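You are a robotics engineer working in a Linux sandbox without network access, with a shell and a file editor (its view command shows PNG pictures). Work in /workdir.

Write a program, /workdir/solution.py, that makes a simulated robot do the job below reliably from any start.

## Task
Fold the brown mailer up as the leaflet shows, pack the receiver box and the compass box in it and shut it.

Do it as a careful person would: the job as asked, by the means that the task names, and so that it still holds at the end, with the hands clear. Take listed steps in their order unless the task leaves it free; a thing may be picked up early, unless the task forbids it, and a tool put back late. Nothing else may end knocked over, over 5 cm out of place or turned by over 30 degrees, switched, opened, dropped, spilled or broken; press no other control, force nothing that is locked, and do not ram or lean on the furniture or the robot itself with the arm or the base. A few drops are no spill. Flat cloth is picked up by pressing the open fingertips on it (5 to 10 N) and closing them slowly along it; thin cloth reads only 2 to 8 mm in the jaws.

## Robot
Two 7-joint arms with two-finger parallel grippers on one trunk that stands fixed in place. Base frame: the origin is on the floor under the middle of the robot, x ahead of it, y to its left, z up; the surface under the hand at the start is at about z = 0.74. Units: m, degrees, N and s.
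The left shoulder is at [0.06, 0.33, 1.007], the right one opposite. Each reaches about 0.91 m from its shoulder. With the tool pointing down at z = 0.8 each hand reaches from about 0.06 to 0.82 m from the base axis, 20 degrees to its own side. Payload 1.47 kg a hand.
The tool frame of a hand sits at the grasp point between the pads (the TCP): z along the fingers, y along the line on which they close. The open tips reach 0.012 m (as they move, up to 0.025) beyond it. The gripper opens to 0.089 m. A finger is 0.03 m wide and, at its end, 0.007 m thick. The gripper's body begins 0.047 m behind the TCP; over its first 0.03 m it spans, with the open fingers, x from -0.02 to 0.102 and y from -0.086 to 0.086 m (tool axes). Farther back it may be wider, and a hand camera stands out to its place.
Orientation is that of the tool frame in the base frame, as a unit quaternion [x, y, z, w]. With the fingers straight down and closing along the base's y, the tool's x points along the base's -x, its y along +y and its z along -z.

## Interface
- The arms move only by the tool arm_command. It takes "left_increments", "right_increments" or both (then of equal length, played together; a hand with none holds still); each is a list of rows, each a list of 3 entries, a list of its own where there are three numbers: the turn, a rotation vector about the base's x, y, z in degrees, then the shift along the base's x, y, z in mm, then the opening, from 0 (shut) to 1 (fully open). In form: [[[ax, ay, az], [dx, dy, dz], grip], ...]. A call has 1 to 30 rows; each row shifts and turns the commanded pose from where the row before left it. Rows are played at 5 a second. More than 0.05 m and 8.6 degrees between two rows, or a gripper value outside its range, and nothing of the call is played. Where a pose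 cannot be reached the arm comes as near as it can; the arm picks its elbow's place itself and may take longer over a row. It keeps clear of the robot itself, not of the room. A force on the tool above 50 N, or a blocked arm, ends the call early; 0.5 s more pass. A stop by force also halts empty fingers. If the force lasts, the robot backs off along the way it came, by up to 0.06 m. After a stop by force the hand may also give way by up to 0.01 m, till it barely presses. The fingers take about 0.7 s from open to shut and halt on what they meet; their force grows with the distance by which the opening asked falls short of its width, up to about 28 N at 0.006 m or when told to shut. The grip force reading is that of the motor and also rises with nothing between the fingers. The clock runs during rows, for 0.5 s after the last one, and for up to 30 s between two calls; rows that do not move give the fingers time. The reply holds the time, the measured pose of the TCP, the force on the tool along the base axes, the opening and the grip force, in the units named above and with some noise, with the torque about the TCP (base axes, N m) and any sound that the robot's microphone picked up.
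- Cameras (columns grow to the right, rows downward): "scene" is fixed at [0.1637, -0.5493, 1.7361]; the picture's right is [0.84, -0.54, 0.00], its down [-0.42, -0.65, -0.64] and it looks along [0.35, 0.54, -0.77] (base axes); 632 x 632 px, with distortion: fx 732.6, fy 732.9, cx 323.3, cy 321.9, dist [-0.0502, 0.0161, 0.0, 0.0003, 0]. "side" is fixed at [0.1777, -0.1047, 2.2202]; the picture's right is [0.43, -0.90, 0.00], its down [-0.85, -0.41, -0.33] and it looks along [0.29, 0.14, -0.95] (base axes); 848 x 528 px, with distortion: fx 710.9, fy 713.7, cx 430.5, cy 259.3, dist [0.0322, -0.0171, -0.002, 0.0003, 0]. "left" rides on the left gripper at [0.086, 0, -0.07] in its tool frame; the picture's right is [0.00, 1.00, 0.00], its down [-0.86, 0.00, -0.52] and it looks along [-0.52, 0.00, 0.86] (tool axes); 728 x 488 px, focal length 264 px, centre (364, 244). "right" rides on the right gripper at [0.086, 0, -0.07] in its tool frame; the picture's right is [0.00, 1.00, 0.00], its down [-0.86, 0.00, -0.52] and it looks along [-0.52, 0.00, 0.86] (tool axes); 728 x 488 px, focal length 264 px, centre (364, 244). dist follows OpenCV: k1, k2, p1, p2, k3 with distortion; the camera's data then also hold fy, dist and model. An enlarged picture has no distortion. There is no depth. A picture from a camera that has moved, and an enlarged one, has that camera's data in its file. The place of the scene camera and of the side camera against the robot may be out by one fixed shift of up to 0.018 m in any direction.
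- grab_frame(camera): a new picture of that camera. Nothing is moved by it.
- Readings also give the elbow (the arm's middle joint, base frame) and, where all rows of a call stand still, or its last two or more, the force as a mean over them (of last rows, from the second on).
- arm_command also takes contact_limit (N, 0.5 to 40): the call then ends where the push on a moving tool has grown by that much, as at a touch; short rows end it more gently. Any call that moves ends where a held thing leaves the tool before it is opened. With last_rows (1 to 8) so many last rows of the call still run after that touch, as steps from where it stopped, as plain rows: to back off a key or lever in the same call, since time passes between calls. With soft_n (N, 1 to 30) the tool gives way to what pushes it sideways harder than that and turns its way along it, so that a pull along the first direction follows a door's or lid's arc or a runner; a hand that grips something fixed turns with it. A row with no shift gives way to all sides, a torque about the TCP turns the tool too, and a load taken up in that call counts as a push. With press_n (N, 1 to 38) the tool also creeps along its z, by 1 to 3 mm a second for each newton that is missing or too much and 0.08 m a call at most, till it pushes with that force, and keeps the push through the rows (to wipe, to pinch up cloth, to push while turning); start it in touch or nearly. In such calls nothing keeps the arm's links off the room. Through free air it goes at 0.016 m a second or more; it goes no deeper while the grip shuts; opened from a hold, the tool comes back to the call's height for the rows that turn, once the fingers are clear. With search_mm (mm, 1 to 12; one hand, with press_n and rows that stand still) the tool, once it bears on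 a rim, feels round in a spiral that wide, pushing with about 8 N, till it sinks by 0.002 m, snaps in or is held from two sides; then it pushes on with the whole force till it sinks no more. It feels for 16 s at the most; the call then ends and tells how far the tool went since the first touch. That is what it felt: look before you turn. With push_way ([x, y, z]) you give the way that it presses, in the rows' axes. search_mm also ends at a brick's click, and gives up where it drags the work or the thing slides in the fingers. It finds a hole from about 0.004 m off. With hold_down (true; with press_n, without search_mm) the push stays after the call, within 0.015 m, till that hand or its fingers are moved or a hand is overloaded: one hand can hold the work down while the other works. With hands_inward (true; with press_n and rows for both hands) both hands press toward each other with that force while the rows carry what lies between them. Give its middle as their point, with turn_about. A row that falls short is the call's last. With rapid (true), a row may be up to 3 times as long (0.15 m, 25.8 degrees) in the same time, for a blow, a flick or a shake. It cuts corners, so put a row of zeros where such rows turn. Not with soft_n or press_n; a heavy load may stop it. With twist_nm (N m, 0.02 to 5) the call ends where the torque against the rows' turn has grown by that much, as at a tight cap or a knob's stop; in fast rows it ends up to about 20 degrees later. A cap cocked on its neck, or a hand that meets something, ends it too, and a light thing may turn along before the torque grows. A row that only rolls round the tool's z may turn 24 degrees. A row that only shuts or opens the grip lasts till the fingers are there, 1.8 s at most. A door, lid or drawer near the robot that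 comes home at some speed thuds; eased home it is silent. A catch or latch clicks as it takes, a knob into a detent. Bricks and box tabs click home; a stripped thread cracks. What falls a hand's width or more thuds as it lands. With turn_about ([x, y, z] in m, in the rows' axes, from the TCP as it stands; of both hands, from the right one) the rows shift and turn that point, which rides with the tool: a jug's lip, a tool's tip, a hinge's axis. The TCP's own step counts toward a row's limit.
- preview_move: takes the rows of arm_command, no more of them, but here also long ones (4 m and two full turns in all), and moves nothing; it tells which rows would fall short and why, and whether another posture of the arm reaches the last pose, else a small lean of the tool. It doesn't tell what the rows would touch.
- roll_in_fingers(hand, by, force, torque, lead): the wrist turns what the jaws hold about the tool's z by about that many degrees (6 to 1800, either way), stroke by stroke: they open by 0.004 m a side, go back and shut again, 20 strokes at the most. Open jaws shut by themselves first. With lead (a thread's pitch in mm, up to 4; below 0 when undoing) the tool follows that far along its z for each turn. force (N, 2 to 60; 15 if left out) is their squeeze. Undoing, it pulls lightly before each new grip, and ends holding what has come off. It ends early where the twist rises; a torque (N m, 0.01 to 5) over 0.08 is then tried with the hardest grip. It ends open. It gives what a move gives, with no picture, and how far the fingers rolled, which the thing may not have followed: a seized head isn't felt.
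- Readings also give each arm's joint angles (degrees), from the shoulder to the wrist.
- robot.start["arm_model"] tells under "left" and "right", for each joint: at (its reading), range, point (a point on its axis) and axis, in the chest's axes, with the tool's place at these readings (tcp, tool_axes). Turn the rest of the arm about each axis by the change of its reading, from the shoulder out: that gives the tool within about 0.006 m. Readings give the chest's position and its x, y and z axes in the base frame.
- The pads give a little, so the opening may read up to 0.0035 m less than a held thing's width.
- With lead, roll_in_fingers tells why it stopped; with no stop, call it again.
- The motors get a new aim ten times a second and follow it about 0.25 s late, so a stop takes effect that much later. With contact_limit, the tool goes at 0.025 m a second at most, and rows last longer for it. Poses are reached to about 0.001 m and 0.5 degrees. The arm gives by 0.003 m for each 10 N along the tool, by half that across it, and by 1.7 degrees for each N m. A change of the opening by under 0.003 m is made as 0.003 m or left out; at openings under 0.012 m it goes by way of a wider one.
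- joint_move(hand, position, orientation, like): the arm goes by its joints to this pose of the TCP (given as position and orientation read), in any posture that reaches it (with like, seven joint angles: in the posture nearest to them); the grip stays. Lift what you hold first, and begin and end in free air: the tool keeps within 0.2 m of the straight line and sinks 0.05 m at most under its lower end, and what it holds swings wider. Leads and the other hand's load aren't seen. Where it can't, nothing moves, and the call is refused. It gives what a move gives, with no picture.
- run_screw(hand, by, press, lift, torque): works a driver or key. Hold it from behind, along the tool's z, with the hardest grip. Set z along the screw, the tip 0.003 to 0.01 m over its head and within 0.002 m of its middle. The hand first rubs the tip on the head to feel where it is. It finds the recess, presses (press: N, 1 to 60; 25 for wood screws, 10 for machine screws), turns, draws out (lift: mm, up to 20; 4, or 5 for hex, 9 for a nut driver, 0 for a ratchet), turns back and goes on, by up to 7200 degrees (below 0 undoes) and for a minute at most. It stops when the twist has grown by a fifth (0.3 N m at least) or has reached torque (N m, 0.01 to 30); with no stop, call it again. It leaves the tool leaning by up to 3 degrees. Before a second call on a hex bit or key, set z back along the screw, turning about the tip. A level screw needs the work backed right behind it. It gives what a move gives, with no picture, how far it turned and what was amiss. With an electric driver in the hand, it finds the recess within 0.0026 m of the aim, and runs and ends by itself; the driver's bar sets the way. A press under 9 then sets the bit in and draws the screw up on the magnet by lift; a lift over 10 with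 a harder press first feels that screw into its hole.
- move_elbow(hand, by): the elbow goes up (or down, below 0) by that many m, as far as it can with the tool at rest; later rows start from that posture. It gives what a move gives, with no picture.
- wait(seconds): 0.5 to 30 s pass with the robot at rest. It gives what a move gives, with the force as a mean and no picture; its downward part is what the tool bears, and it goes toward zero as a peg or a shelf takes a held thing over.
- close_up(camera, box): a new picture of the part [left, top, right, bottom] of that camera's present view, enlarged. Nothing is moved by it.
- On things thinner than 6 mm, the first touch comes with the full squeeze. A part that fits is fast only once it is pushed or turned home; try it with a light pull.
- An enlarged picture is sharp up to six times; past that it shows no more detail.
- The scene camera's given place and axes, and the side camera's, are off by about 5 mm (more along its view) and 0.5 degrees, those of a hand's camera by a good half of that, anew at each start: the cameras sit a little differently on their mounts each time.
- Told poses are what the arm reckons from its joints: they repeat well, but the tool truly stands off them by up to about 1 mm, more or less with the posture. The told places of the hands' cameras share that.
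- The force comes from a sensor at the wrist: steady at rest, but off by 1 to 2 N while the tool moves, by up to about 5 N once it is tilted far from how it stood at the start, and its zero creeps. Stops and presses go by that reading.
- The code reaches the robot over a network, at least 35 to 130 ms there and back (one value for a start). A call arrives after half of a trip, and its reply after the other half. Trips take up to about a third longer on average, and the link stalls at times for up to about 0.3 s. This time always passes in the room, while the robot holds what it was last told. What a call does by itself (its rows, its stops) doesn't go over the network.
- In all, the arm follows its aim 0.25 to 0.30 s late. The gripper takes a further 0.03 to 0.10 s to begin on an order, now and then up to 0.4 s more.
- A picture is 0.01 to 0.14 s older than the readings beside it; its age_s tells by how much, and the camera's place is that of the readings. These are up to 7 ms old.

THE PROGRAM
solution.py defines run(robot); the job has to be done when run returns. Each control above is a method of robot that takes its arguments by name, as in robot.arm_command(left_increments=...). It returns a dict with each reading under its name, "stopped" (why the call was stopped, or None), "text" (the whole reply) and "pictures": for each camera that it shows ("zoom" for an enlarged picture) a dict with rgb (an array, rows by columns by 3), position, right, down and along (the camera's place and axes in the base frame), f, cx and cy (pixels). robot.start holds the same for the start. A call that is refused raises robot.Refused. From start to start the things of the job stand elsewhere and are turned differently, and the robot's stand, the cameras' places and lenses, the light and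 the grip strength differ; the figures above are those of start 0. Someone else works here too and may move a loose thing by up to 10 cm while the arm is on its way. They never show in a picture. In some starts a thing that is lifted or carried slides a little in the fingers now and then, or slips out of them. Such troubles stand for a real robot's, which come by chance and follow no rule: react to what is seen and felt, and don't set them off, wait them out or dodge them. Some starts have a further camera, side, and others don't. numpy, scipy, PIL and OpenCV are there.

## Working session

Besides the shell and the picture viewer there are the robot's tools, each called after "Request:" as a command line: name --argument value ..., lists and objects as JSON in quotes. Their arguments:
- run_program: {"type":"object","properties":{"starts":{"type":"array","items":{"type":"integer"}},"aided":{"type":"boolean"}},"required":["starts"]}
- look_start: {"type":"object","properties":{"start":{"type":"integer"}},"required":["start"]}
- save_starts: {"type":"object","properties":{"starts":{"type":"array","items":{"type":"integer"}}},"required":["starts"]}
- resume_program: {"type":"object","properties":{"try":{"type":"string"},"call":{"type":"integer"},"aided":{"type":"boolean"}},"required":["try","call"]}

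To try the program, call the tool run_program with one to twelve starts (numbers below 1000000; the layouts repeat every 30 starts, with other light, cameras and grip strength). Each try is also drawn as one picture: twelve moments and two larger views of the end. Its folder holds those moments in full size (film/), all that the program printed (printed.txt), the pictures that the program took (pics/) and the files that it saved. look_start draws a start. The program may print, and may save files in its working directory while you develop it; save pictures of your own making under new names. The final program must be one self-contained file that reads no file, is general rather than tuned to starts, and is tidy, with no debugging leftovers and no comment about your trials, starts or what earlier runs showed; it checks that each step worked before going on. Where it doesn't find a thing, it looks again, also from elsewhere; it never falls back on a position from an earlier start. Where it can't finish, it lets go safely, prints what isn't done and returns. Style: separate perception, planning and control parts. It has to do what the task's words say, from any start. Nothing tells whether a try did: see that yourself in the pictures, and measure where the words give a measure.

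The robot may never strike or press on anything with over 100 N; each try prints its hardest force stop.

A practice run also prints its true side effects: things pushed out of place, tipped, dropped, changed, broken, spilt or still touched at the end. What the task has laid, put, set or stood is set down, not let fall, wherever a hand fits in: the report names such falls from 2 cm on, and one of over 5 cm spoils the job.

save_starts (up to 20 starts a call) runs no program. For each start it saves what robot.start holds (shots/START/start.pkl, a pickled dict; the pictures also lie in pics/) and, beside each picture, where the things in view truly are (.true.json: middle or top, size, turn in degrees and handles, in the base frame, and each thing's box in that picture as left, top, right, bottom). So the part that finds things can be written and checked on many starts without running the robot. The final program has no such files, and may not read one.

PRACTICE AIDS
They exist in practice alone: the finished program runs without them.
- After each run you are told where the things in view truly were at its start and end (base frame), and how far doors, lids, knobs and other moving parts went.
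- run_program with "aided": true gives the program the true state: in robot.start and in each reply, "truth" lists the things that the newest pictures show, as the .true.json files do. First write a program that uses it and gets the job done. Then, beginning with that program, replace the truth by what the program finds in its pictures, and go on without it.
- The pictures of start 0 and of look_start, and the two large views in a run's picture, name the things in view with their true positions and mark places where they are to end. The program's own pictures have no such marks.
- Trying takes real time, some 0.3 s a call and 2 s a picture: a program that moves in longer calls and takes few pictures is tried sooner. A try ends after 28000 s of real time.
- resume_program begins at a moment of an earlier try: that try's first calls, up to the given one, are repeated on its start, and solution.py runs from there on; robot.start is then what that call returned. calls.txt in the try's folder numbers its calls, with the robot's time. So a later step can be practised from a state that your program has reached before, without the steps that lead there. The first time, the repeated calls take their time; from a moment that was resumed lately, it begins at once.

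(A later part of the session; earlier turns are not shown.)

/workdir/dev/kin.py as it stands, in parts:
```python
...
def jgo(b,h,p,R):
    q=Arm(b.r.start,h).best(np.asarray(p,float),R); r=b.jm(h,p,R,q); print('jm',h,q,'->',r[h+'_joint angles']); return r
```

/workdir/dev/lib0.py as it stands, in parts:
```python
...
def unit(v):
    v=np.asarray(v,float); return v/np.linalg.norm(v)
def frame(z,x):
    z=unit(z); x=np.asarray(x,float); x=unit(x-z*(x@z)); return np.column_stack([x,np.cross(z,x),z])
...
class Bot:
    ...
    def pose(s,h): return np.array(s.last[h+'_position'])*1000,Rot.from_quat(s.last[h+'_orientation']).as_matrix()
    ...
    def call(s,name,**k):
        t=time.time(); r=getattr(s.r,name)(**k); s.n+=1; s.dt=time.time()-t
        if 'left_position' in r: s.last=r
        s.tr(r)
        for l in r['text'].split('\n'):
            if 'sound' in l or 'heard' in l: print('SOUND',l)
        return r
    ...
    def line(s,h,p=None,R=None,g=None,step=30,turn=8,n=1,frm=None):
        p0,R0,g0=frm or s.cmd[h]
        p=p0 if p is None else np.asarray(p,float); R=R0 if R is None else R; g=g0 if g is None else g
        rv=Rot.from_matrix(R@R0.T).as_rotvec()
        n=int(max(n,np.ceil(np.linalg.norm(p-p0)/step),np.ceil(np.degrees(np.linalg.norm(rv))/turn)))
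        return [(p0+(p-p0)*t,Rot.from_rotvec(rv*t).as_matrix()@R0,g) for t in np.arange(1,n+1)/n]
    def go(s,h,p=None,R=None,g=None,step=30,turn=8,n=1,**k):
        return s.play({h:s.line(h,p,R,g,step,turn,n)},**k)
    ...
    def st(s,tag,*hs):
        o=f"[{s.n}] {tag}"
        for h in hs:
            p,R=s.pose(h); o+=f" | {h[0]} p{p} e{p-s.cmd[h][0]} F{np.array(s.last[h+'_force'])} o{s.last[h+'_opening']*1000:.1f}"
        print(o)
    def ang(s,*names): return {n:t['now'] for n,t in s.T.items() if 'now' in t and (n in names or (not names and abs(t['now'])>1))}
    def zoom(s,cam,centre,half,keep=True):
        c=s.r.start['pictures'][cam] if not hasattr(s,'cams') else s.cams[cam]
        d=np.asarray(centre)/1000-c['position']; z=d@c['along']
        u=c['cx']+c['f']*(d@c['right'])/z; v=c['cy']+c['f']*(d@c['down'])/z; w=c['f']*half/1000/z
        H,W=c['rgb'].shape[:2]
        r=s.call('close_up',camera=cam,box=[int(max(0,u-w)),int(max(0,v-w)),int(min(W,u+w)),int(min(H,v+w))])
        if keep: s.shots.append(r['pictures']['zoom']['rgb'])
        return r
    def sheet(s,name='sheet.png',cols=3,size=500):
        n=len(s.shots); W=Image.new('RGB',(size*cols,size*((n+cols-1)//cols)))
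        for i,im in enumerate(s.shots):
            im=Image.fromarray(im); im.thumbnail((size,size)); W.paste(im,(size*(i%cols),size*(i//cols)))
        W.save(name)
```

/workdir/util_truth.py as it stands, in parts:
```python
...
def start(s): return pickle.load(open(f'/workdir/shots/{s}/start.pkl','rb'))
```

```bash
cd /workdir; cat > dev/grid.py <<'E'
import pickle,numpy as np,cv2
ims=[]
for i in range(1,7):
    z,(p,R),o=pickle.load(open(f'runs/006_start4/g{i}.pkl','rb')); im=z['rgb'].copy()
    im=(255*(im/255.)**0.55).astype(np.uint8)
    def pr(t):
        d=(p+R@np.array(t,float))/1000-z['position']; k=d@z['along']; return (int(z['cx']+z['f']*(d@z['right'])/k),int(z['cy']+z['f']*(d@z['down'])/k))
    ax=1 if i<=4 else 0; st=50 if i in(4,6) else 20
    ov=im.copy()
    for a in range(-100 if st==20 else -150,151,st):
        e=np.zeros(3); e[ax]=a; cv2.line(ov,pr(e+[0,0,-300]),pr(e+[0,0,40]),(255,0,0),1); cv2.putText(im,str(a),pr(e+[0,0,45]),0,0.4,(0,0,255),1)
    for a in range(-300,41,st):
        e=np.zeros(3); e[ax]=150; cv2.line(ov,pr(e+[0,0,a]),pr(-e+[0,0,a]),(255,0,0),1); cv2.putText(im,str(a),pr(e*(0.55 if st==20 else .9)+[0,0,a]),0,0.4,(0,0,255),1)
    im=cv2.addWeighted(im,.6,ov,.4,0)
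    ims.append(cv2.resize(im,(632,632)))
cv2.imwrite('pics/grip.png',np.vstack([np.hstack(ims[:3]),np.hstack(ims[3:])])[...,::-1])
E
python3 dev/grid.py
```

```text
(no output)
```

View /workdir/pics/grip.png

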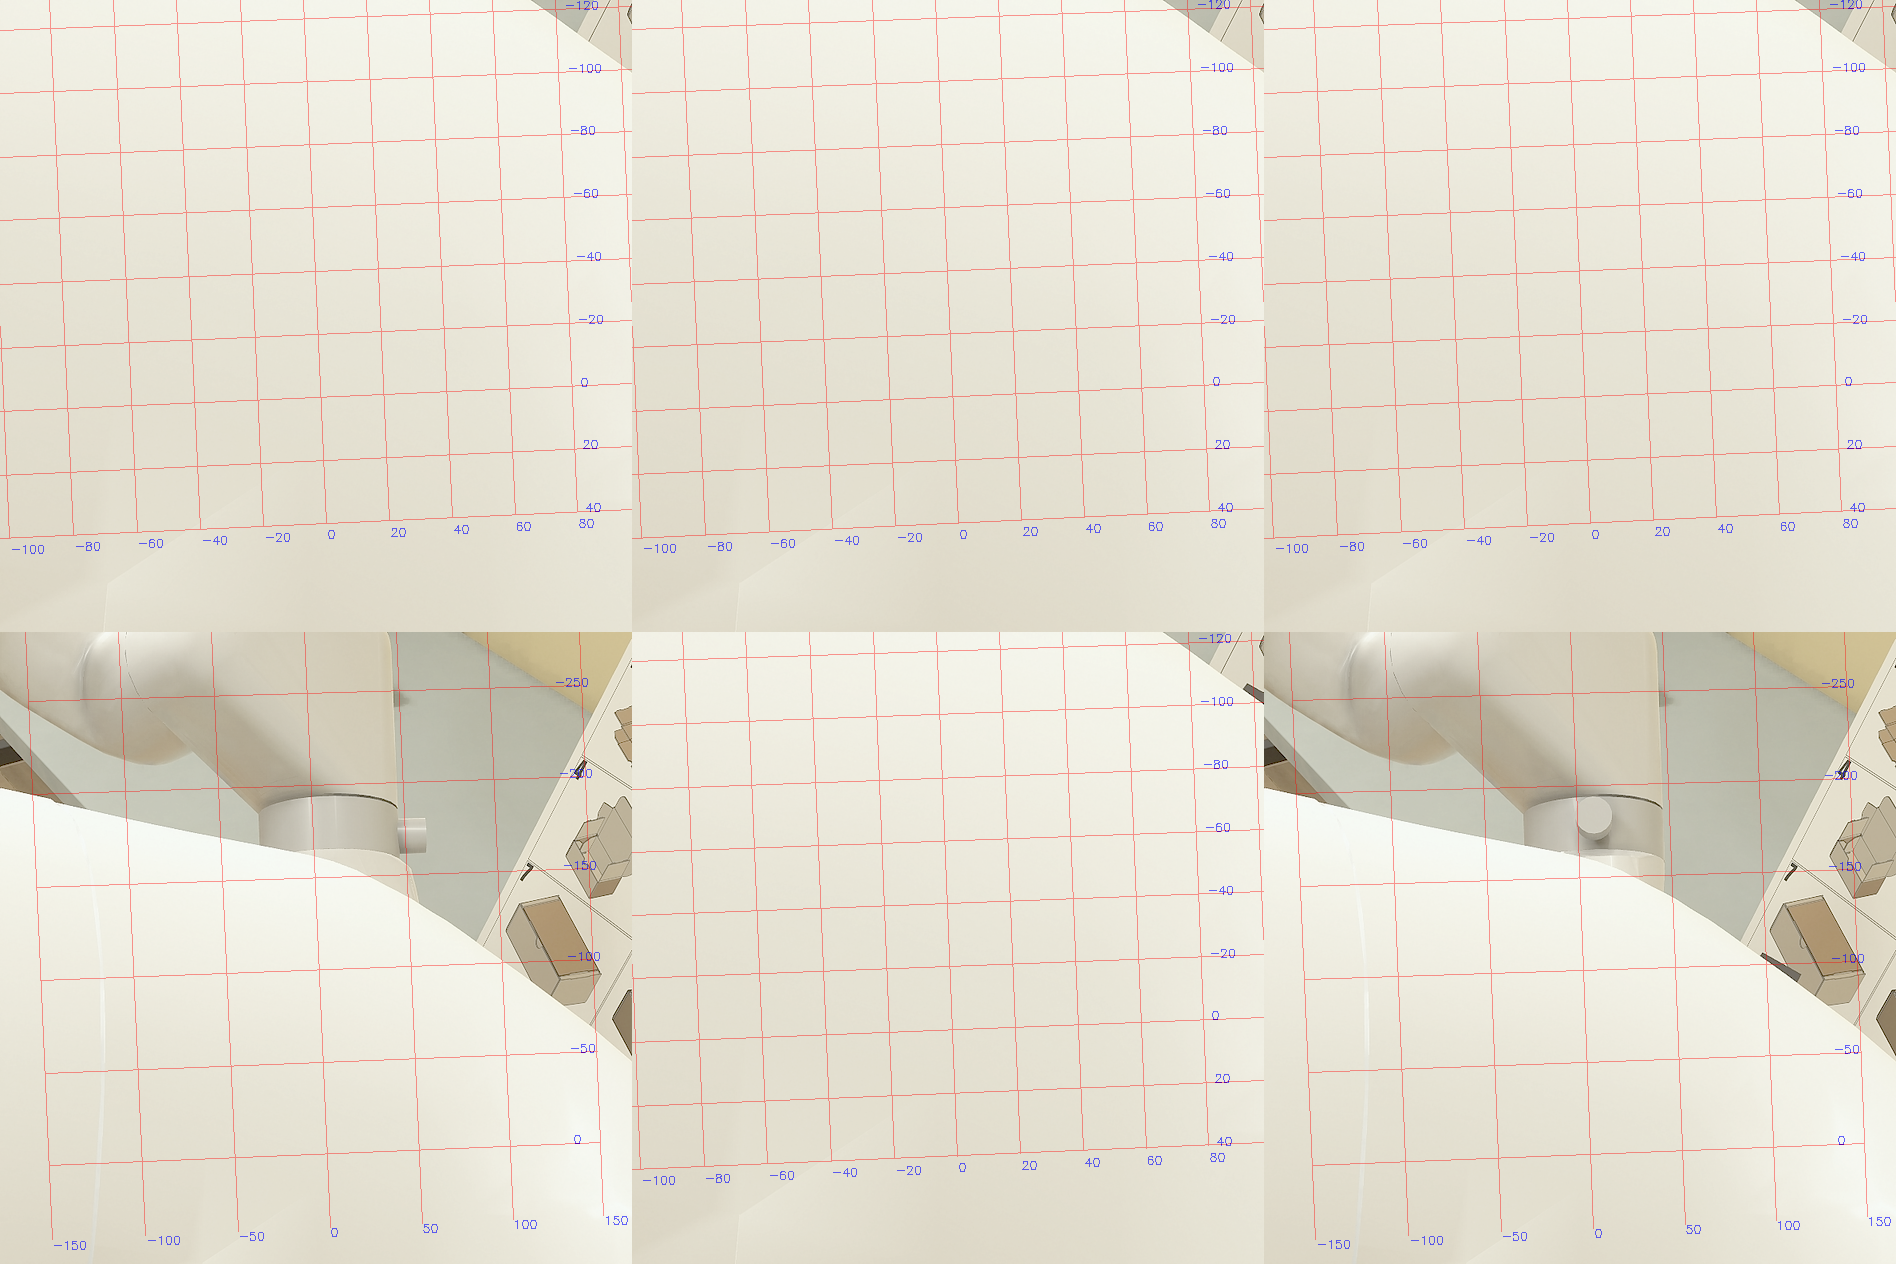

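```bash
cd /workdir; cat >> dev/kin.py <<'E'
def sind(a): return np.sin(np.radians(a))
def cosd(a): return np.cos(np.radians(a))
def hold(b,h,P,R,f=8):
    # closed tips at P (tip centre), pressed down
    up=np.array([0,0,1.]); low=abs(R[2,0])*15+abs(R[2,1])*7
    t=np.asarray(P,float)-R[:,2]*24+up*low
    b.go(h,t+up*6,R,0); b.go(h,t-up*6,step=2,contact_limit=2); b.go(h,b.cmd[h][0]-up*f/2.5); b.st('hold',h)
E
cat > dev/e1.py <<'E'
def run(robot):
    b=Bot(robot); cam=robot.start['pictures']['scene']
    b.go('right',[300,-100,1000])
    P=np.array([480,200,900.]); v=unit(P/1000-cam['position']); dn=unit(np.array([0,0,-1])+v*v[2])
    sd=np.cross(dn,v)
    for x,gs in ((v,(1,0.4,0)),(sd,(0,))):
        jgo(b,'left',P,frame(dn,x))
        for g in gs:
            b.go('left',g=g,n=3)
            r=b.zoom('scene',P-dn*25,100); z=r['pictures']['zoom']
            import pickle; pickle.dump((z,b.pose('left'),b.last['left_opening']),open(f'g{len(b.shots)}.pkl','wb'))
        r=b.zoom('scene',P-dn*110,170); z=r['pictures']['zoom']; pickle.dump((z,b.pose('left'),b.last['left_opening']),open(f'g{len(b.shots)}.pkl','wb'))
    b.shots=[]
    RL=frame([0,-sind(25),-cosd(25)],[1,0,0])
    jgo(b,'left',[495,125,860],RL)
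    hold(b,'left',[495,115,743],RL,12)
    t=25
    RR=frame([0,sind(t),-cosd(t)],[0,1,0])
    jgo(b,'right',[465,-100,860],RR)
    RR=frame([0,0,-1],[0,1,0])
    K=np.array([15,0,24.]); H=np.array([465,70-56.5,741.5])
    def at(pt,R): return np.asarray(pt)-R@K
    b.go('right',at([465,-52,750],RR),RR,0); b.go('right',at([465,-52,740.5],RR))
    b.go('right',at([465,-35,740.5],RR),step=1,contact_limit=3); b.st('edge','right','left'); print(b.ang())
    y0=(b.cmd['right'][0]+RR@K)[1]
    for a in (0,3,6,10,15,20,30,40,50,60):
        L=H[1]-y0-1.0
        b.go('right',at([465,H[1]-L*cosd(a),740.5+L*sind(a)],RR),step=3); b.st(f'a{a}','right'); print(b.ang())
        if a in(10,30,60): b.zoom('scene',[480,0,780],100)
    b.go('right',b.cmd['right'][0]+[0,-50,0]); print('rel',b.ang())
    b.sheet()
E
cat dev/lib0.py dev/kin.py dev/e1.py > solution.py
```

```text
(no output)
```

Request:
run_program --starts '[4]' --aided true

```text
start 4: the program ran to its end; ended at 38 s after 35 calls; force stops 0; side effects: dx mailer is still touched; picture: runs/007_start4/film.png
truly, at the start (base frame, m): brown mailer middle [0.495, 0.07, 0.741], turned 0.0 degrees; receiver box middle [0.524, 0.414, 0.748], turned -170.0 degrees; brown mailer inside top [0.495, 0.074, 0.743], turned 0.0 degrees; compass box middle [0.507, -0.2, 0.748], turned 0.0 degrees; brown mailer front wall middle [0.495, -0.016, 0.741], turned to 0.0 degrees (shut 90.0, open 0.0); brown mailer left front ear middle [0.38, -0.015, 0.741], turned to -0.0 degrees (shut 90.0, open 0.0); brown mailer right front ear middle [0.61, -0.014, 0.741], turned to -0.0 degrees (shut 90.0, open 0.0); brown mailer left outer wall middle [0.372, 0.07, 0.741], turned to -0.0 degrees (shut 90.0,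 open 0.0); brown mailer left lid wing middle [0.391, 0.241, 0.741], turned to 0.0 degrees (shut 90.0, open 0.0); brown mailer left wall top middle [0.339, 0.07, 0.741], turned to -0.0 degrees (shut 90.0, open 0.0); brown mailer left back ear middle [0.38, 0.155, 0.741], turned to 0.0 degrees (shut 90.0, open 0.0); brown mailer lid middle [0.495, 0.241, 0.741], turned to -0.0 degrees (shut 90.0, open 0.0); brown mailer back wall middle [0.495, 0.156, 0.741], turned to -0.0 degrees (shut 90.0, open 0.0); brown mailer left inner wall middle [0.307, 0.07, 0.741], turned to -0.0 degrees (shut 90.0, open 0.0); brown mailer right outer wall middle [0.618, 0.07, 0.741], turned to -0.0 degrees (shut 90.0, open 0.0); brown mailer tuck flap middle [0.495, 0.321, 0.741], turned to -0.0 degrees (shut 90.0, open 0.0)
truly, at the end (base frame, m): brown mailer middle [0.496, 0.07, 0.741], turned 0.0 degrees; receiver box middle [0.524, 0.414, 0.748], turned -170.0 degrees; brown mailer inside top [0.496, 0.074, 0.743], turned 0.0 degrees; compass box middle [0.507, -0.2, 0.748], turned 0.0 degrees; brown mailer back wall middle [0.496, 0.156, 0.741], turned to 0.0 degrees (shut 90.0, open 0.0); brown mailer front wall middle [0.496, -0.016, 0.741], turned to -0.0 degrees (shut 90.0, open 0.0); brown mailer lid middle [0.496, 0.24, 0.742], turned to -0.0 degrees (shut 90.0, open 0.0); brown mailer left back ear middle [0.381, 0.155, 0.742], turned to 0.0 degrees (shut 90.0, open 0.0); brown mailer right back ear middle [0.61, 0.155, 0.742], turned to 0.0 degrees (shut 90.0, open 0.0); brown mailer left front ear middle [0.381, -0.015, 0.741], turned to -0.0 degrees (shut 90.0, open 0.0); brown mailer left outer wall middle [0.373, 0.07, 0.741], turned to 0.0 degrees (shut 90.0, open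 0.0); brown mailer right outer wall middle [0.619, 0.07, 0.741], turned to 0.0 degrees (shut 90.0, open 0.0); brown mailer left lid wing middle [0.392, 0.241, 0.742], turned to -0.0 degrees (shut 90.0, open 0.0); brown mailer right lid wing middle [0.599, 0.241, 0.741], turned to -0.0 degrees (shut 90.0, open 0.0); brown mailer left wall top middle [0.34, 0.07, 0.742], turned to -0.0 degrees (shut 90.0, open 0.0); brown mailer right wall top middle [0.651, 0.07, 0.742], turned to -0.0 degrees (shut 90.0, open 0.0)
truly, parts that move: brown mailer front wall turns from 90 (shut) to 0 (open) degrees: 0 at the start, 0 to 0 on the way, -0 at the end; brown mailer left front ear turns from 90 (shut) to 0 (open) degrees: -0 at the start, -0 to -0 on the way, -0 at the end; brown mailer right front ear turns from 90 (shut) to 0 (open) degrees: -0 at the start, -0 to -0 on the way, -0 at the end; brown mailer left outer wall turns from 90 (shut) to 0 (open) degrees: -0 at the start, -0 to -0 on the way, 0 at the end; brown mailer left lid wing turns from 90 (shut) to 0 (open) degrees: 0 at the start, 0 to 0 on the way, -0 at the end; brown mailer left wall top turns from 90 (shut) to 0 (open) degrees: -0 at the start, -0 to -0 on the way, -0 at the end; brown mailer left back ear turns from 90 (shut) to 0 (open) degrees: 0 at the start, 0 to 0 on the way, 0 at the end; brown mailer lid turns from 90 (shut) to 0 (open) degrees: -0 at the start, -0 to -0 on the way, -0 at the end
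jm left [  0.9   7.8   0.8 122.3  36.   68.1  50.9] -> [6.1, 7.9, -4.7, 122.2, 36.7, 68.5, 50.3]
jm left [  1.3   7.8   0.3 122.3  36.   68.1 -39.2] -> [1.9, 7.8, -0.3, 122.3, 36.1, 68.1, -39.2]
jm left [ 18.8   7.5  -1.3 130.1  38.1  41.  -11.4] -> [19.5, 7.5, -2.1, 130.0, 38.1, 41.3, -11.6]
STOP stopped in row 6 (left hand): the force on the tool changed by as much as was asked; the commanded pose now lies on the row's line, as far along as the tool got []
[17] hold | l p[494.9 124.5 765.8] e[0.1 0.2 3.8] F[-3.   1.3  8.9] o0.0
jm right [ 20.9   4.1   1.5 134.8  39.3  37.9 -98.5] -> [20.9, 4.1, 1.4, 134.7, 39.4, 38.1, -98.5]
STOP stopped in row 4 (right hand): the force on the tool changed by as much as was asked; the commanded pose now lies on the row's line, as far along as the tool got []
[21] edge | r p[465.1 -65.3 764.4] e[0. 0. 0.] F[ 0.2 -0.2  0.1] o0.0 | l p[495.1 124.3 766.6] e[0.3 0.  4.6] F[-0.5  0.5  2. ] o0.0
{}
[22] a0 | r p[464.8 -63.9 764.4] e[-0.2  0.4 -0.1] F[ 0.1 -0.2 -0.1] o0.0
{}
[23] a3 | r p[464.5 -64.2 767.4] e[-0.5  0.  -0.4] F[ 0.1  0.  -0.1] o0.0
{}
[24] a6 | r p[465.  -64.8 770.3] e[ 0.  -0.8 -0.8] F[ 0.1  0.  -0.4] o0.0
{}
[25] a10 | r p[464.6 -63.  775.1] e[-0.4  0.3 -0.3] F[ 0.2 -0.2 -0.4] o0.0
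{}
[27] a15 | r p[464.6 -62.6 780.3] e[-0.4 -0.4 -0.5] F[-0.1 -0.2 -0.4] o0.0
{}
[28] a20 | r p[464.2 -61.1 786. ] e[-0.8 -0.6  0. ] F[ 0.1 -0.1 -0.5] o0.0
{}
[29] a30 | r p[465.1 -56.2 796. ] e[ 0.1 -0.3  0.1] F[-0.2 -0.2 -0.2] o0.0
{}
[31] a40 | r p[464.8 -49.  804.3] e[-0.2  0.6 -0.6] F[-0.2 -0.2 -0.1] o0.0
{}
[32] a50 | r p[464.5 -42.3 812.2] e[-0.5 -0.4 -0.4] F[-0.3 -0.3 -0.2] o0.0
{}
[33] a60 | r p[464.4 -33.3 818.8] e[-0.6 -0.4 -0.1] F[ 0.1 -0.2 -0.2] o0.0
{}
rel {}
```

```bash
cd /workdir; sed -i 's/006_start4/007_start4/' dev/grid.py; python3 dev/grid.py
```

```text
(no output)
```

View /workdir/pics/grip.png

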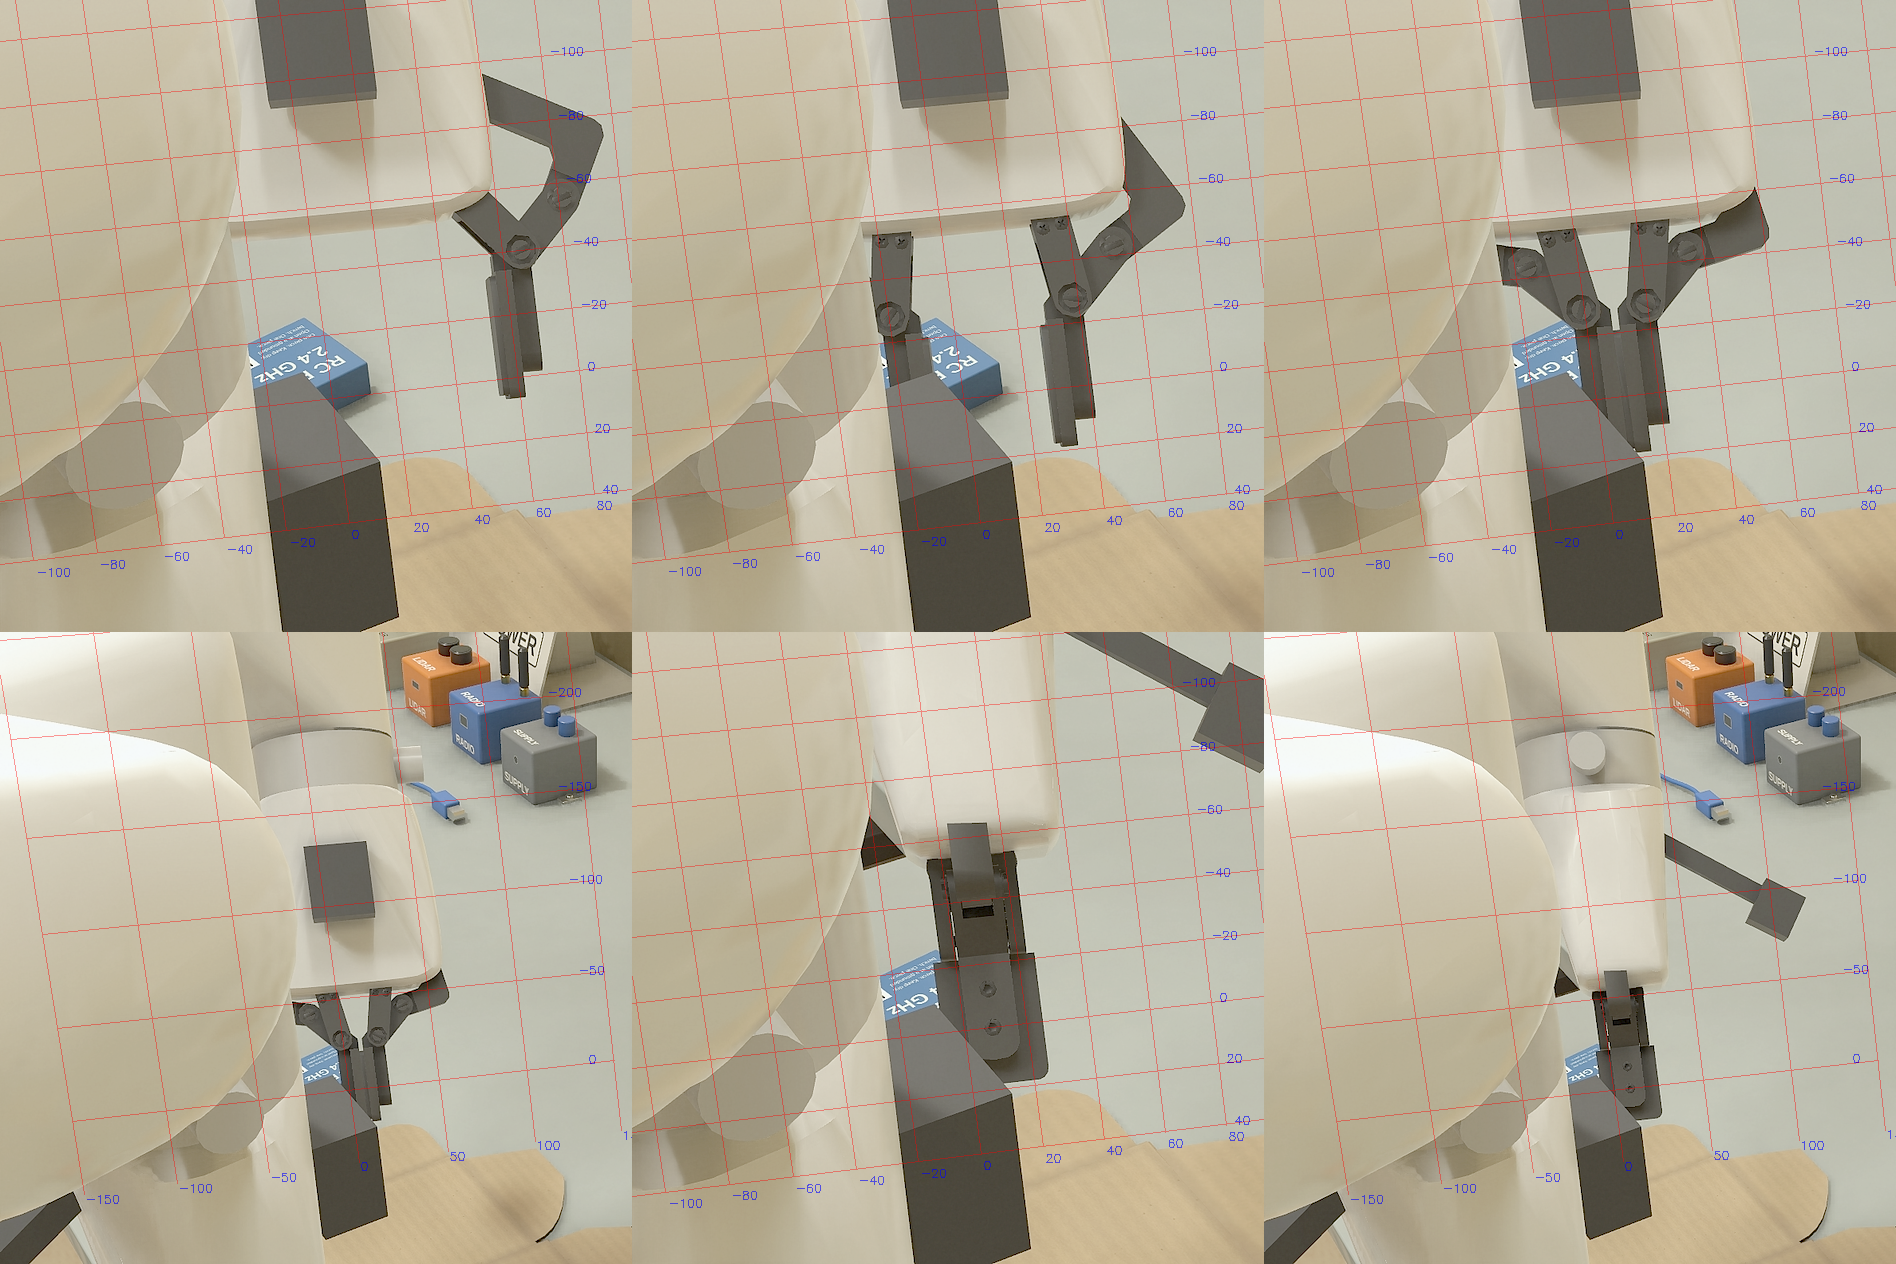

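```bash
cd /workdir; cat >> dev/kin.py <<'E'
def tipz(g):
    w=g*88.9; return 59.1+55*np.sqrt(1-((w/2-9)/55)**2)+60.7-150
def hold(b,h,P,R,f=10):
    up=np.array([0,0,1.]); low=abs(R[2,0])*14+abs(R[2,1])*6.5
    t=np.asarray(P,float)-R[:,2]*24+up*low
    b.go(h,t+up*1.5,R,0); b.go(h,n=4,press_n=f,hold_down=True,push_way=[0,0,-1]); b.st('hold',h)
E
cat > dev/e1.py <<'E'
def run(robot):
    b=Bot(robot)
    RL=frame([0,-sind(30),-cosd(30)],[1,0,0])
    jgo(b,'left',[495,135,860],RL)
    hold(b,'left',[495,118,743],RL,12)
    RR=frame([0,0,-1],[1,0,0])
    jgo(b,'right',[465,-100,860],RR)
    H=np.array([465,70-56.5,741.5]); L=58.7
    for name,t,g,K in (('outer0',0,0,[0,-6.5,24]),('outer15',15,0,[0,-6.5,24]),('pad8',8,0.7,[0,31.1,tipz(0.7)])):
        RR=frame([0,sind(t),-cosd(t)],[1,0,0]); K=np.array(K)
        z0=740.3+(13 if g==0 else 6.5)*sind(t)*(1 if g else 0.0)
        if name=='outer15': 
            RR=frame([0,-sind(5),-cosd(5)],[1,0,0])
        def at(pt): return np.asarray(pt)-RR@K
        b.go('right',at([465,-60,800]),RR,g);b.go('right',at([465,-52,750]),RR,g); b.go('right',at([465,-50,z0]),RR,n=2); b.st(name,'right')
        for y in (-46,-44.5,-43.5):
            b.go('right',at([465,y,z0]),n=2); b.st(f'y{y}','right')
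        b.st('','left'); print(b.T['brown mailer']['centre'])
        for a in (3,6,10,15,20,30):
            l=L-1.7
            b.go('right',at([465,H[1]-l*cosd(a),z0+l*sind(a)]),step=2); b.st(f'a{a} {b.ang()}','right')
            if a in(10,): b.zoom('scene',[480,-20,770],70)
        b.go('right',b.cmd['right'][0]+[0,-20,0]); print('rel',b.ang())
    b.sheet()
E
cat dev/lib0.py dev/kin.py dev/e1.py > solution.py
```

```text
(no output)
```

Request:
run_program --starts '[4]' --aided true

```text
start 4: the program ran to its end; ended at 52 s after 46 calls; force stops 0; side effects: dx mailer is still touched; picture: runs/008_start4/film.png
truly, at the start (base frame, m): brown mailer middle [0.495, 0.07, 0.741], turned 0.0 degrees; receiver box middle [0.524, 0.414, 0.748], turned -170.0 degrees; brown mailer inside top [0.495, 0.074, 0.743], turned 0.0 degrees; compass box middle [0.507, -0.2, 0.748], turned 0.0 degrees; brown mailer front wall middle [0.495, -0.016, 0.741], turned to 0.0 degrees (shut 90.0, open 0.0); brown mailer left front ear middle [0.38, -0.015, 0.741], turned to -0.0 degrees (shut 90.0, open 0.0); brown mailer right front ear middle [0.61, -0.014, 0.741], turned to -0.0 degrees (shut 90.0, open 0.0); brown mailer left outer wall middle [0.372, 0.07, 0.741], turned to -0.0 degrees (shut 90.0, open 0.0); brown mailer left lid wing middle [0.391, 0.241, 0.741], turned to 0.0 degrees (shut 90.0, open 0.0); brown mailer left wall top middle [0.339, 0.07, 0.741], turned to -0.0 degrees (shut 90.0, open 0.0); brown mailer left back ear middle [0.38, 0.155, 0.741], turned to 0.0 degrees (shut 90.0, open 0.0); brown mailer lid middle [0.495, 0.241, 0.741], turned to -0.0 degrees (shut 90.0, open 0.0); brown mailer back wall middle [0.495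, 0.156, 0.741], turned to -0.0 degrees (shut 90.0, open 0.0); brown mailer left inner wall middle [0.307, 0.07, 0.741], turned to -0.0 degrees (shut 90.0, open 0.0); brown mailer right outer wall middle [0.618, 0.07, 0.741], turned to -0.0 degrees (shut 90.0, open 0.0); brown mailer tuck flap middle [0.495, 0.321, 0.741], turned to -0.0 degrees (shut 90.0, open 0.0)
truly, at the end (base frame, m): brown mailer middle [0.497, 0.07, 0.742], turned 0.0 degrees; receiver box middle [0.524, 0.414, 0.748], turned -170.0 degrees; brown mailer inside top [0.497, 0.074, 0.743], turned 0.0 degrees; compass box middle [0.507, -0.2, 0.748], turned 0.0 degrees; brown mailer back wall middle [0.497, 0.156, 0.742], turned to 0.1 degrees (shut 90.0, open 0.0); brown mailer front wall middle [0.497, -0.016, 0.742], turned to -0.0 degrees (shut 90.0, open 0.0); brown mailer left front ear middle [0.382, -0.015, 0.742], turned to 0.0 degrees (shut 90.0, open 0.0); brown mailer lid middle [0.497, 0.24, 0.742], turned to 0.1 degrees (shut 90.0, open 0.0); brown mailer right back ear middle [0.612, 0.155, 0.742], turned to 0.0 degrees (shut 90.0, open 0.0); brown mailer left back ear middle [0.382, 0.154, 0.742], turned to 0.0 degrees (shut 90.0, open 0.0); brown mailer right outer wall middle [0.62, 0.07, 0.742], turned to 0.3 degrees (shut 90.0, open 0.0); brown mailer left outer wall middle [0.374, 0.07, 0.742], turned to 0.3 degrees (shut 90.0, open 0.0); brown mailer right lid wing middle [0.6, 0.241, 0.742], turned to 0.0 degrees (shut 90.0, open 0.0); brown mailer left lid wing middle [0.393, 0.241, 0.742], turned to 0.0 degrees (shut 90.0, open 0.0); brown mailer right front ear middle [0.612, -0.015, 0.742], turned to 0.0 degrees (shut 90.0, open 0.0); brown mailer left wall top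 middle [0.341, 0.07, 0.742], turned to -0.0 degrees (shut 90.0, open 0.0)
truly, parts that move: brown mailer front wall turns from 90 (shut) to 0 (open) degrees: 0 at the start, 0 to 5.8 on the way, -0 at the end; brown mailer left front ear turns from 90 (shut) to 0 (open) degrees: -0 at the start, -0.1 to -0 on the way, 0 at the end; brown mailer right front ear turns from 90 (shut) to 0 (open) degrees: -0 at the start, -0.1 to -0 on the way, 0 at the end; brown mailer left outer wall turns from 90 (shut) to 0 (open) degrees: -0 at the start, -0 to 0.9 on the way, 0.3 at the end; brown mailer left lid wing turns from 90 (shut) to 0 (open) degrees: 0 at the start, 0 to 0 on the way, 0 at the end; brown mailer left wall top turns from 90 (shut) to 0 (open) degrees: -0 at the start, -0 to -0 on the way, -0 at the end; brown mailer left back ear turns from 90 (shut) to 0 (open) degrees: 0 at the start, 0 to 0 on the way, 0 at the end; brown mailer lid turns from 90 (shut) to 0 (open) degrees: -0 at the start, -0 to 0.1 on the way, 0.1 at the end
1] F[-1.1 -4.3  0.9] o0.0
[10]  | l p[496.4 130.  764.7] e[ 0.3 -0.2  0. ] F[-3.2  2.3 12.5] o0.0
[0.496, 0.07, 0.741]
[11] a3 {'front wall': 1.1} | r p[464.9 -51.4 766.6] e[-0.1 -1.5 -0.7] F[-0.7 -4.  -0.7] o0.0
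[12] a6 {'front wall': 1.5, 'back wall': 1.1} | r p[465.2 -51.2 769.3] e[ 0.2 -1.5 -1. ] F[-0.7 -4.1 -0.7] o0.0
[13] a10 {'front wall': 2.1, 'back wall': 2.4} | r p[465.1 -50.9 773.5] e[ 0.1 -1.8 -0.7] F[-0.5 -3.8 -0.8] o0.0
[15] a15 {'front wall': 2.8, 'back wall': 3.4} | r p[465.1 -50.3 777.4] e[ 0.1 -2.2 -1.7] F[-1.5 -5.1 -0.8] o0.0
[16] a20 {'front wall': 3.6, 'back wall': 5.0} | r p[465.4 -49.7 782.9] e[ 0.4 -3.1 -0.9] F[-0.5 -5.8 -0.8] o0.0
[17] a30 {'front wall': 5.8, 'back wall': 7.3} | r p[465.8 -47.6 791.9] e[ 0.8 -5.2 -0.9] F[-1.4 -8.9 -0.2] o0.0
rel {}
[21] outer15 | r p[465.4 -53.8 765.2] e[0.4 0.6 0.4] F[ 0.1 -0.2  0. ] o0.0
[22] y-46 | r p[464.9 -50.  765.2] e[-0.1  0.4  0.4] F[ 0.1 -0.1 -0.3] o0.0
[23] y-44.5 | r p[465.4 -48.4 765.5] e[0.4 0.5 0.7] F[ 0.3 -1.9  2.5] o0.0
[24] y-43.5 | r p[465.5 -48.2 766.6] e[ 0.5 -0.3  1.8] F[ 0.2 -2.9  3.8] o0.0
[24]  | l p[497.3 130.4 764.7] e[1.2 0.2 0. ] F[-2.6  1.9 12.1] o0.0
[0.496, 0.07, 0.742]
[25] a3 {} | r p[464.9 -47.9 767.7] e[-0.1 -0.1 -0.1] F[ 0.  -0.3 -0.3] o0.0
[26] a6 {} | r p[465.3 -47.2 771.2] e[0.3 0.4 0.5] F[ 0.1 -0.2 -0.4] o0.0
[27] a10 {} | r p[465.5 -46.6 775.2] e[0.5 0.4 0.5] F[ 0.1 -0.2  0.2] o0.0
[29] a15 {} | r p[464.6 -45.8 779.7] e[-0.4  0.1  0.2] F[ 0.  -0.1 -0.2] o0.0
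[30] a20 {} | r p[465.  -43.9 784.3] e[0.  0.5 0. ] F[ 0.1  0.  -0.4] o0.0
[31] a30 {} | r p[465.1 -39.4 793.3] e[0.1 0.8 0. ] F[ 0.1 -0.1 -0.3] o0.0
rel {}
[35] pad8 | r p[465.1 -21.7 766.3] e[0.1 0.3 0.8] F[-0.1  0.   0.1] o62.3
[36] y-46 | r p[465.4 -18.3 765.6] e[ 0.4 -0.3  0.1] F[-0.3 -0.1 -0.1] o62.3
[37] y-44.5 | r p[465.4 -16.1 766.1] e[0.4 0.4 0.6] F[-0.3 -0.6  1.1] o62.3
[38] y-43.5 | r p[465.6 -15.5 767.1] e[0.6 0.  1.6] F[-0.3 -2.   3.2] o62.6
[38]  | l p[497.6 130.2 764.7] e[1.5 0.  0. ] F[-2.   1.7 11.9] o0.0
[0.497, 0.07, 0.742]
[39] a3 {} | r p[465.1 -15.6 768.3] e[ 0.1 -0.2 -0.2] F[-0.1 -0.1  0. ] o62.3
[40] a6 {} | r p[465.3 -14.5 771.9] e[0.3 0.7 0.4] F[-0.1 -0.2 -0.2] o62.3
[41] a10 {} | r p[465.5 -13.9 775.9] e[0.5 0.7 0.5] F[-0.1 -0.1 -0.1] o62.3
[43] a15 {} | r p[465.7 -13.5 781. ] e[0.7 0.1 0.8] F[-0.2 -0.1 -0.2] o62.3
[44] a20 {} | r p[465.1 -11.4 785.1] e[0.1 0.7 0.1] F[-0.2 -0.1 -0.2] o62.3
[45] a30 {} | r p[465.3  -7.9 794.2] e[ 0.3 -0.   0.2] F[-0.1 -0.3 -0.1] o62.3
rel {}
```

```bash
cd /workdir; cat > dev/e1.py <<'E'
def run(robot):
    b=Bot(robot)
    RL=frame([0,-sind(30),-cosd(30)],[0,1,0])
    jgo(b,'left',[495,100,860],RL)
    hold(b,'left',[495,72,743],RL,15)
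    RR=frame([0,0,-1],[1,0,0])
    jgo(b,'right',[465,-100,860],RR)
    H=np.array([465,70-56.5,741.5]); L=58.7
    K=np.array([0,-6.5,24]); z0=740
    def at(pt): return np.asarray(pt)-RR@K
    b.go('right',at([465,-52,750]),RR,0); b.go('right',at([465,-50,z0]),RR,n=2)
    b.go('right',at([465,-43.5,z0]),n=4); b.st('','right')
    for a in (3,6,10,15,20,30,40):
        l=L-1.7
        b.go('right',at([465,H[1]-l*cosd(a),z0+l*sind(a)*(1 if a<25 else 0.9)]),step=2); b.st(f'a{a} {b.ang()}','right')
    for a in (50,60,75,90,105,120):
        RR=frame([0,sind(min(a-30,40)),-cosd(min(a-30,40))],[1,0,0])
        pt=lambda a:H+45*np.array([0,-cosd(a),sind(a)])+1.5*np.array([0,-sind(a),-cosd(a)])
        b.go('right',at(pt(a)),RR,step=3,turn=3); b.call('wait',seconds=.5); b.st(f'a{a} {b.ang()}','right')
        if a in (60,90,120):
            b.zoom('scene',[480,20,790],130)
            for k in (10,20,30,40,50):
                b.go('right',at(pt(a-k)),step=3); b.call('wait',seconds=.5); print(' back',k,b.ang('front wall'),b.last['right_force'])
            b.call('wait',seconds=5); print('  later',b.ang('front wall'))
            b.go('right',at(pt(a-20)),step=3); b.go('right',at(pt(a)),step=3)
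    b.go('right',at(pt(90)),step=5);b.go('right',at(pt(60)),step=5)
    for k in range(3): b.call('wait',seconds=15); print(b.ang())
    b.sheet()
E
cat dev/lib0.py dev/kin.py dev/e1.py > solution.py
```

```text
(no output)
```

Request:
run_program --starts '[4]' --aided true

```text
start 4: the program ran to its end; ended at 152 s after 73 calls; force stops 0; side effects: dx mailer is still touched; picture: runs/009_start4/film.png
truly, at the start (base frame, m): brown mailer middle [0.495, 0.07, 0.741], turned 0.0 degrees; receiver box middle [0.524, 0.414, 0.748], turned -170.0 degrees; brown mailer inside top [0.495, 0.074, 0.743], turned 0.0 degrees; compass box middle [0.507, -0.2, 0.748], turned 0.0 degrees; brown mailer front wall middle [0.495, -0.016, 0.741], turned to 0.0 degrees (shut 90.0, open 0.0); brown mailer left front ear middle [0.38, -0.015, 0.741], turned to -0.0 degrees (shut 90.0, open 0.0); brown mailer right front ear middle [0.61, -0.014, 0.741], turned to -0.0 degrees (shut 90.0, open 0.0); brown mailer left outer wall middle [0.372, 0.07, 0.741], turned to -0.0 degrees (shut 90.0, open 0.0); brown mailer left lid wing middle [0.391, 0.241, 0.741], turned to 0.0 degrees (shut 90.0, open 0.0); brown mailer left wall top middle [0.339, 0.07, 0.741], turned to -0.0 degrees (shut 90.0, open 0.0); brown mailer left back ear middle [0.38, 0.155, 0.741], turned to 0.0 degrees (shut 90.0, open 0.0); brown mailer lid middle [0.495, 0.241, 0.741], turned to -0.0 degrees (shut 90.0, open 0.0); brown mailer back wall middle [0.495, 0.156, 0.741], turned to -0.0 degrees (shut 90.0, open 0.0); brown mailer left inner wall middle [0.307, 0.07, 0.741], turned to -0.0 degrees (shut 90.0, open 0.0); brown mailer right outer wall middle [0.618, 0.07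, 0.741], turned to -0.0 degrees (shut 90.0, open 0.0); brown mailer tuck flap middle [0.495, 0.321, 0.741], turned to -0.0 degrees (shut 90.0, open 0.0)
truly, at the end (base frame, m): brown mailer middle [0.497, 0.07, 0.741], turned 0.0 degrees; receiver box middle [0.524, 0.414, 0.748], turned -170.0 degrees; brown mailer inside top [0.497, 0.074, 0.743], turned 0.0 degrees; compass box middle [0.507, -0.2, 0.748], turned 0.0 degrees; brown mailer front wall middle [0.497, -0.016, 0.741], turned to 0.0 degrees (shut 90.0, open 0.0); brown mailer back wall middle [0.497, 0.156, 0.741], turned to 0.0 degrees (shut 90.0, open 0.0); brown mailer left front ear middle [0.382, -0.015, 0.742], turned to 0.0 degrees (shut 90.0, open 0.0); brown mailer right outer wall middle [0.62, 0.07, 0.741], turned to 0.0 degrees (shut 90.0, open 0.0); brown mailer left outer wall middle [0.374, 0.069, 0.741], turned to 0.0 degrees (shut 90.0, open 0.0); brown mailer right back ear middle [0.612, 0.154, 0.741], turned to 0.0 degrees (shut 90.0, open 0.0); brown mailer left back ear middle [0.382, 0.154, 0.742], turned to 0.0 degrees (shut 90.0, open 0.0); brown mailer right front ear middle [0.612, -0.015, 0.742], turned to 0.0 degrees (shut 90.0, open 0.0); brown mailer right wall top middle [0.653, 0.07, 0.742], turned to -0.0 degrees (shut 90.0, open 0.0); brown mailer left wall top middle [0.341, 0.069, 0.742], turned to -0.0 degrees (shut 90.0, open 0.0); brown mailer lid middle [0.497, 0.24, 0.741], turned to -0.0 degrees (shut 90.0, open 0.0); brown mailer right inner wall middle [0.685, 0.07, 0.742], turned to -0.0 degrees (shut 90.0, open 0.0)
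truly, parts that move: brown mailer front wall turns from 90 (shut) to 0 (open) degrees: 0 at the start, 0 to 0 on the way, 0 at the end; brown mailer left front ear turns from 90 (shut) to 0 (open) degrees: -0 at the start, -0 to -0 on the way, 0 at the end; brown mailer right front ear turns from 90 (shut) to 0 (open) degrees: -0 at the start, -0 to -0 on the way, 0 at the end; brown mailer left outer wall turns from 90 (shut) to 0 (open) degrees: -0 at the start, -0 to -0 on the way, 0 at the end; brown mailer left lid wing turns from 90 (shut) to 0 (open) degrees: 0 at the start, 0 to 0 on the way, 0 at the end; brown mailer left wall top turns from 90 (shut) to 0 (open) degrees: -0 at the start, -0 to -0 on the way, -0 at the end; brown mailer left back ear turns from 90 (shut) to 0 (open) degrees: 0 at the start, 0 to 0 on the way, 0 at the end; brown mailer lid turns from 90 (shut) to 0 (open) degrees: -0 at the start, -0 to -0 on the way, -0 at the end
jm left [ 17.6   8.9   1.5 129.4  45.8  40.8  73.8] -> [16.7, 9.0, 2.3, 129.4, 45.9, 40.8, 73.4]
[3] hold | l p[496.1  83.  770.9] e[0. 0. 0.] F[-3.6  1.4 15.4] o0.0
jm right [ 29.8   7.6  -0.2 126.7   0.   45.7  29.6] -> [27.6, 7.7, 2.1, 126.6, -0.3, 45.9, 29.8]
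[7]  | r p[465.7 -50.4 765.4] e[ 0.7 -0.4  1.4] F[-0.3 -1.7  2.4] o0.0
[8] a3 {} | r p[465.5 -49.7 767.8] e[0.5 0.2 0.8] F[ 0.1 -0.1 -0.2] o0.0
[9] a6 {} | r p[465.3 -50.2 770.7] e[ 0.3 -0.5  0.7] F[ 0.   0.  -0.3] o0.0
[10] a10 {} | r p[465.4 -49.4 774.2] e[ 0.4 -0.3  0.3] F[ 0.1  0.1 -0.1] o0.0
[11] a15 {} | r p[465.3 -48.5 779.1] e[ 0.3 -0.4  0.3] F[ 0.3  0.  -0.2] o0.0
[12] a20 {} | r p[466.  -47.5 784.6] e[ 1.  -0.9  1.1] F[ 0.1 -0.1 -0.2] o0.0
[13] a30 {} | r p[465.6 -43.  790.3] e[ 0.6 -0.6  0.6] F[ 0.  -0.2 -0.3] o0.0
[14] a40 {} | r p[465.7 -37.2 797.8] e[ 0.7 -0.5  0.8] F[ 0.1 -0.3 -0.2] o0.0
[16] a50 {} | r p[465.9 -31.1 796.4] e[ 0.9 -0.2  1.1] F[-0.2 -0.1 -0.1] o0.0
[18] a60 {} | r p[465.7 -28.4 798.4] e[ 0.7 -0.5  1.1] F[-0.3  0.   0. ] o0.0
 back 10 {'front wall': 0.0} [-0.4, 0.1, 0.0]
 back 20 {'front wall': 0.0} [-0.3, 0.0, 0.3]
 back 30 {'front wall': 0.0} [-0.4, 0.1, 0.3]
 back 40 {'front wall': 0.0} [-0.3, 0.2, 0.1]
 back 50 {'front wall': 0.0} [-0.3, 0.1, 0.2]
  later {'front wall': 0.0}
[34] a75 {} | r p[465.7 -21.  799.7] e[ 0.7 -1.   0.9] F[-0.4  0.   0. ] o0.0
[36] a90 {} | r p[465.7  -9.5 801.6] e[ 0.7 -1.1  0.9] F[-0.3 -0.3  0.1] o0.0
 back 10 {'front wall': 0.0} [-0.3, 0.0, 0.0]
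 back 20 {'front wall': 0.0} [-0.4, 0.0, 0.1]
 back 30 {'front wall': 0.0} [-0.4, 0.1, 0.1]
 back 40 {'front wall': 0.0} [-0.2, 0.0, 0.0]
 back 50 {'front wall': 0.0} [-0.4, 0.3, 0.1]
  later {'front wall': 0.0}
[52] a105 {} | r p[465.4   1.2 800.7] e[ 0.4 -2.1  1.1] F[-0.5  0.   0.1] o0.0
[54] a120 {} | r p[465.3  12.7 796.8] e[ 0.3 -1.6  1.4] F[-0.5 -0.2  0.3] o0.0
 back 10 {'front wall': 0.0} [-0.5, 0.1, 0.0]
 back 20 {'front wall': 0.0} [-0.3, 0.1, 0.2]
 back 30 {'front wall': 0.0} [-0.2, 0.2, 0.4]
 back 40 {'front wall': 0.0} [-0.3, 0.1, 0.1]
 back 50 {'front wall': 0.0} [-0.5, 0.1, 0.1]
  later {'front wall': 0.0}
{}
{}
{}
```

```bash
cd /workdir; cat $(ls -d runs/* | tail -1)/printed.txt | head -24
```

```text
jm left [ 17.6   8.9   1.5 129.4  45.8  40.8  73.8] -> [16.7, 9.0, 2.3, 129.4, 45.9, 40.8, 73.4]
[3] hold | l p[496.1  83.  770.9] e[0. 0. 0.] F[-3.6  1.4 15.4] o0.0
jm right [ 29.8   7.6  -0.2 126.7   0.   45.7  29.6] -> [27.6, 7.7, 2.1, 126.6, -0.3, 45.9, 29.8]
[7]  | r p[465.7 -50.4 765.4] e[ 0.7 -0.4  1.4] F[-0.3 -1.7  2.4] o0.0
[8] a3 {} | r p[465.5 -49.7 767.8] e[0.5 0.2 0.8] F[ 0.1 -0.1 -0.2] o0.0
[9] a6 {} | r p[465.3 -50.2 770.7] e[ 0.3 -0.5  0.7] F[ 0.   0.  -0.3] o0.0
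[10] a10 {} | r p[465.4 -49.4 774.2] e[ 0.4 -0.3  0.3] F[ 0.1  0.1 -0.1] o0.0
[11] a15 {} | r p[465.3 -48.5 779.1] e[ 0.3 -0.4  0.3] F[ 0.3  0.  -0.2] o0.0
[12] a20 {} | r p[466.  -47.5 784.6] e[ 1.  -0.9  1.1] F[ 0.1 -0.1 -0.2] o0.0
[13] a30 {} | r p[465.6 -43.  790.3] e[ 0.6 -0.6  0.6] F[ 0.  -0.2 -0.3] o0.0
[14] a40 {} | r p[465.7 -37.2 797.8] e[ 0.7 -0.5  0.8] F[ 0.1 -0.3 -0.2] o0.0
[16] a50 {} | r p[465.9 -31.1 796.4] e[ 0.9 -0.2  1.1] F[-0.2 -0.1 -0.1] o0.0
[18] a60 {} | r p[465.7 -28.4 798.4] e[ 0.7 -0.5  1.1] F[-0.3  0.   0. ] o0.0
 back 10 {'front wall': 0.0} [-0.4, 0.1, 0.0]
 back 20 {'front wall': 0.0} [-0.3, 0.0, 0.3]
 back 30 {'front wall': 0.0} [-0.4, 0.1, 0.3]
 back 40 {'front wall': 0.0} [-0.3, 0.2, 0.1]
 back 50 {'front wall': 0.0} [-0.3, 0.1, 0.2]
  later {'front wall': 0.0}
[34] a75 {} | r p[465.7 -21.  799.7] e[ 0.7 -1.   0.9] F[-0.4  0.   0. ] o0.0
[36] a90 {} | r p[465.7  -9.5 801.6] e[ 0.7 -1.1  0.9] F[-0.3 -0.3  0.1] o0.0
 back 10 {'front wall': 0.0} [-0.3, 0.0, 0.0]
 back 20 {'front wall': 0.0} [-0.4, 0.0, 0.1]
 back 30 {'front wall': 0.0} [-0.4, 0.1, 0.1]
```

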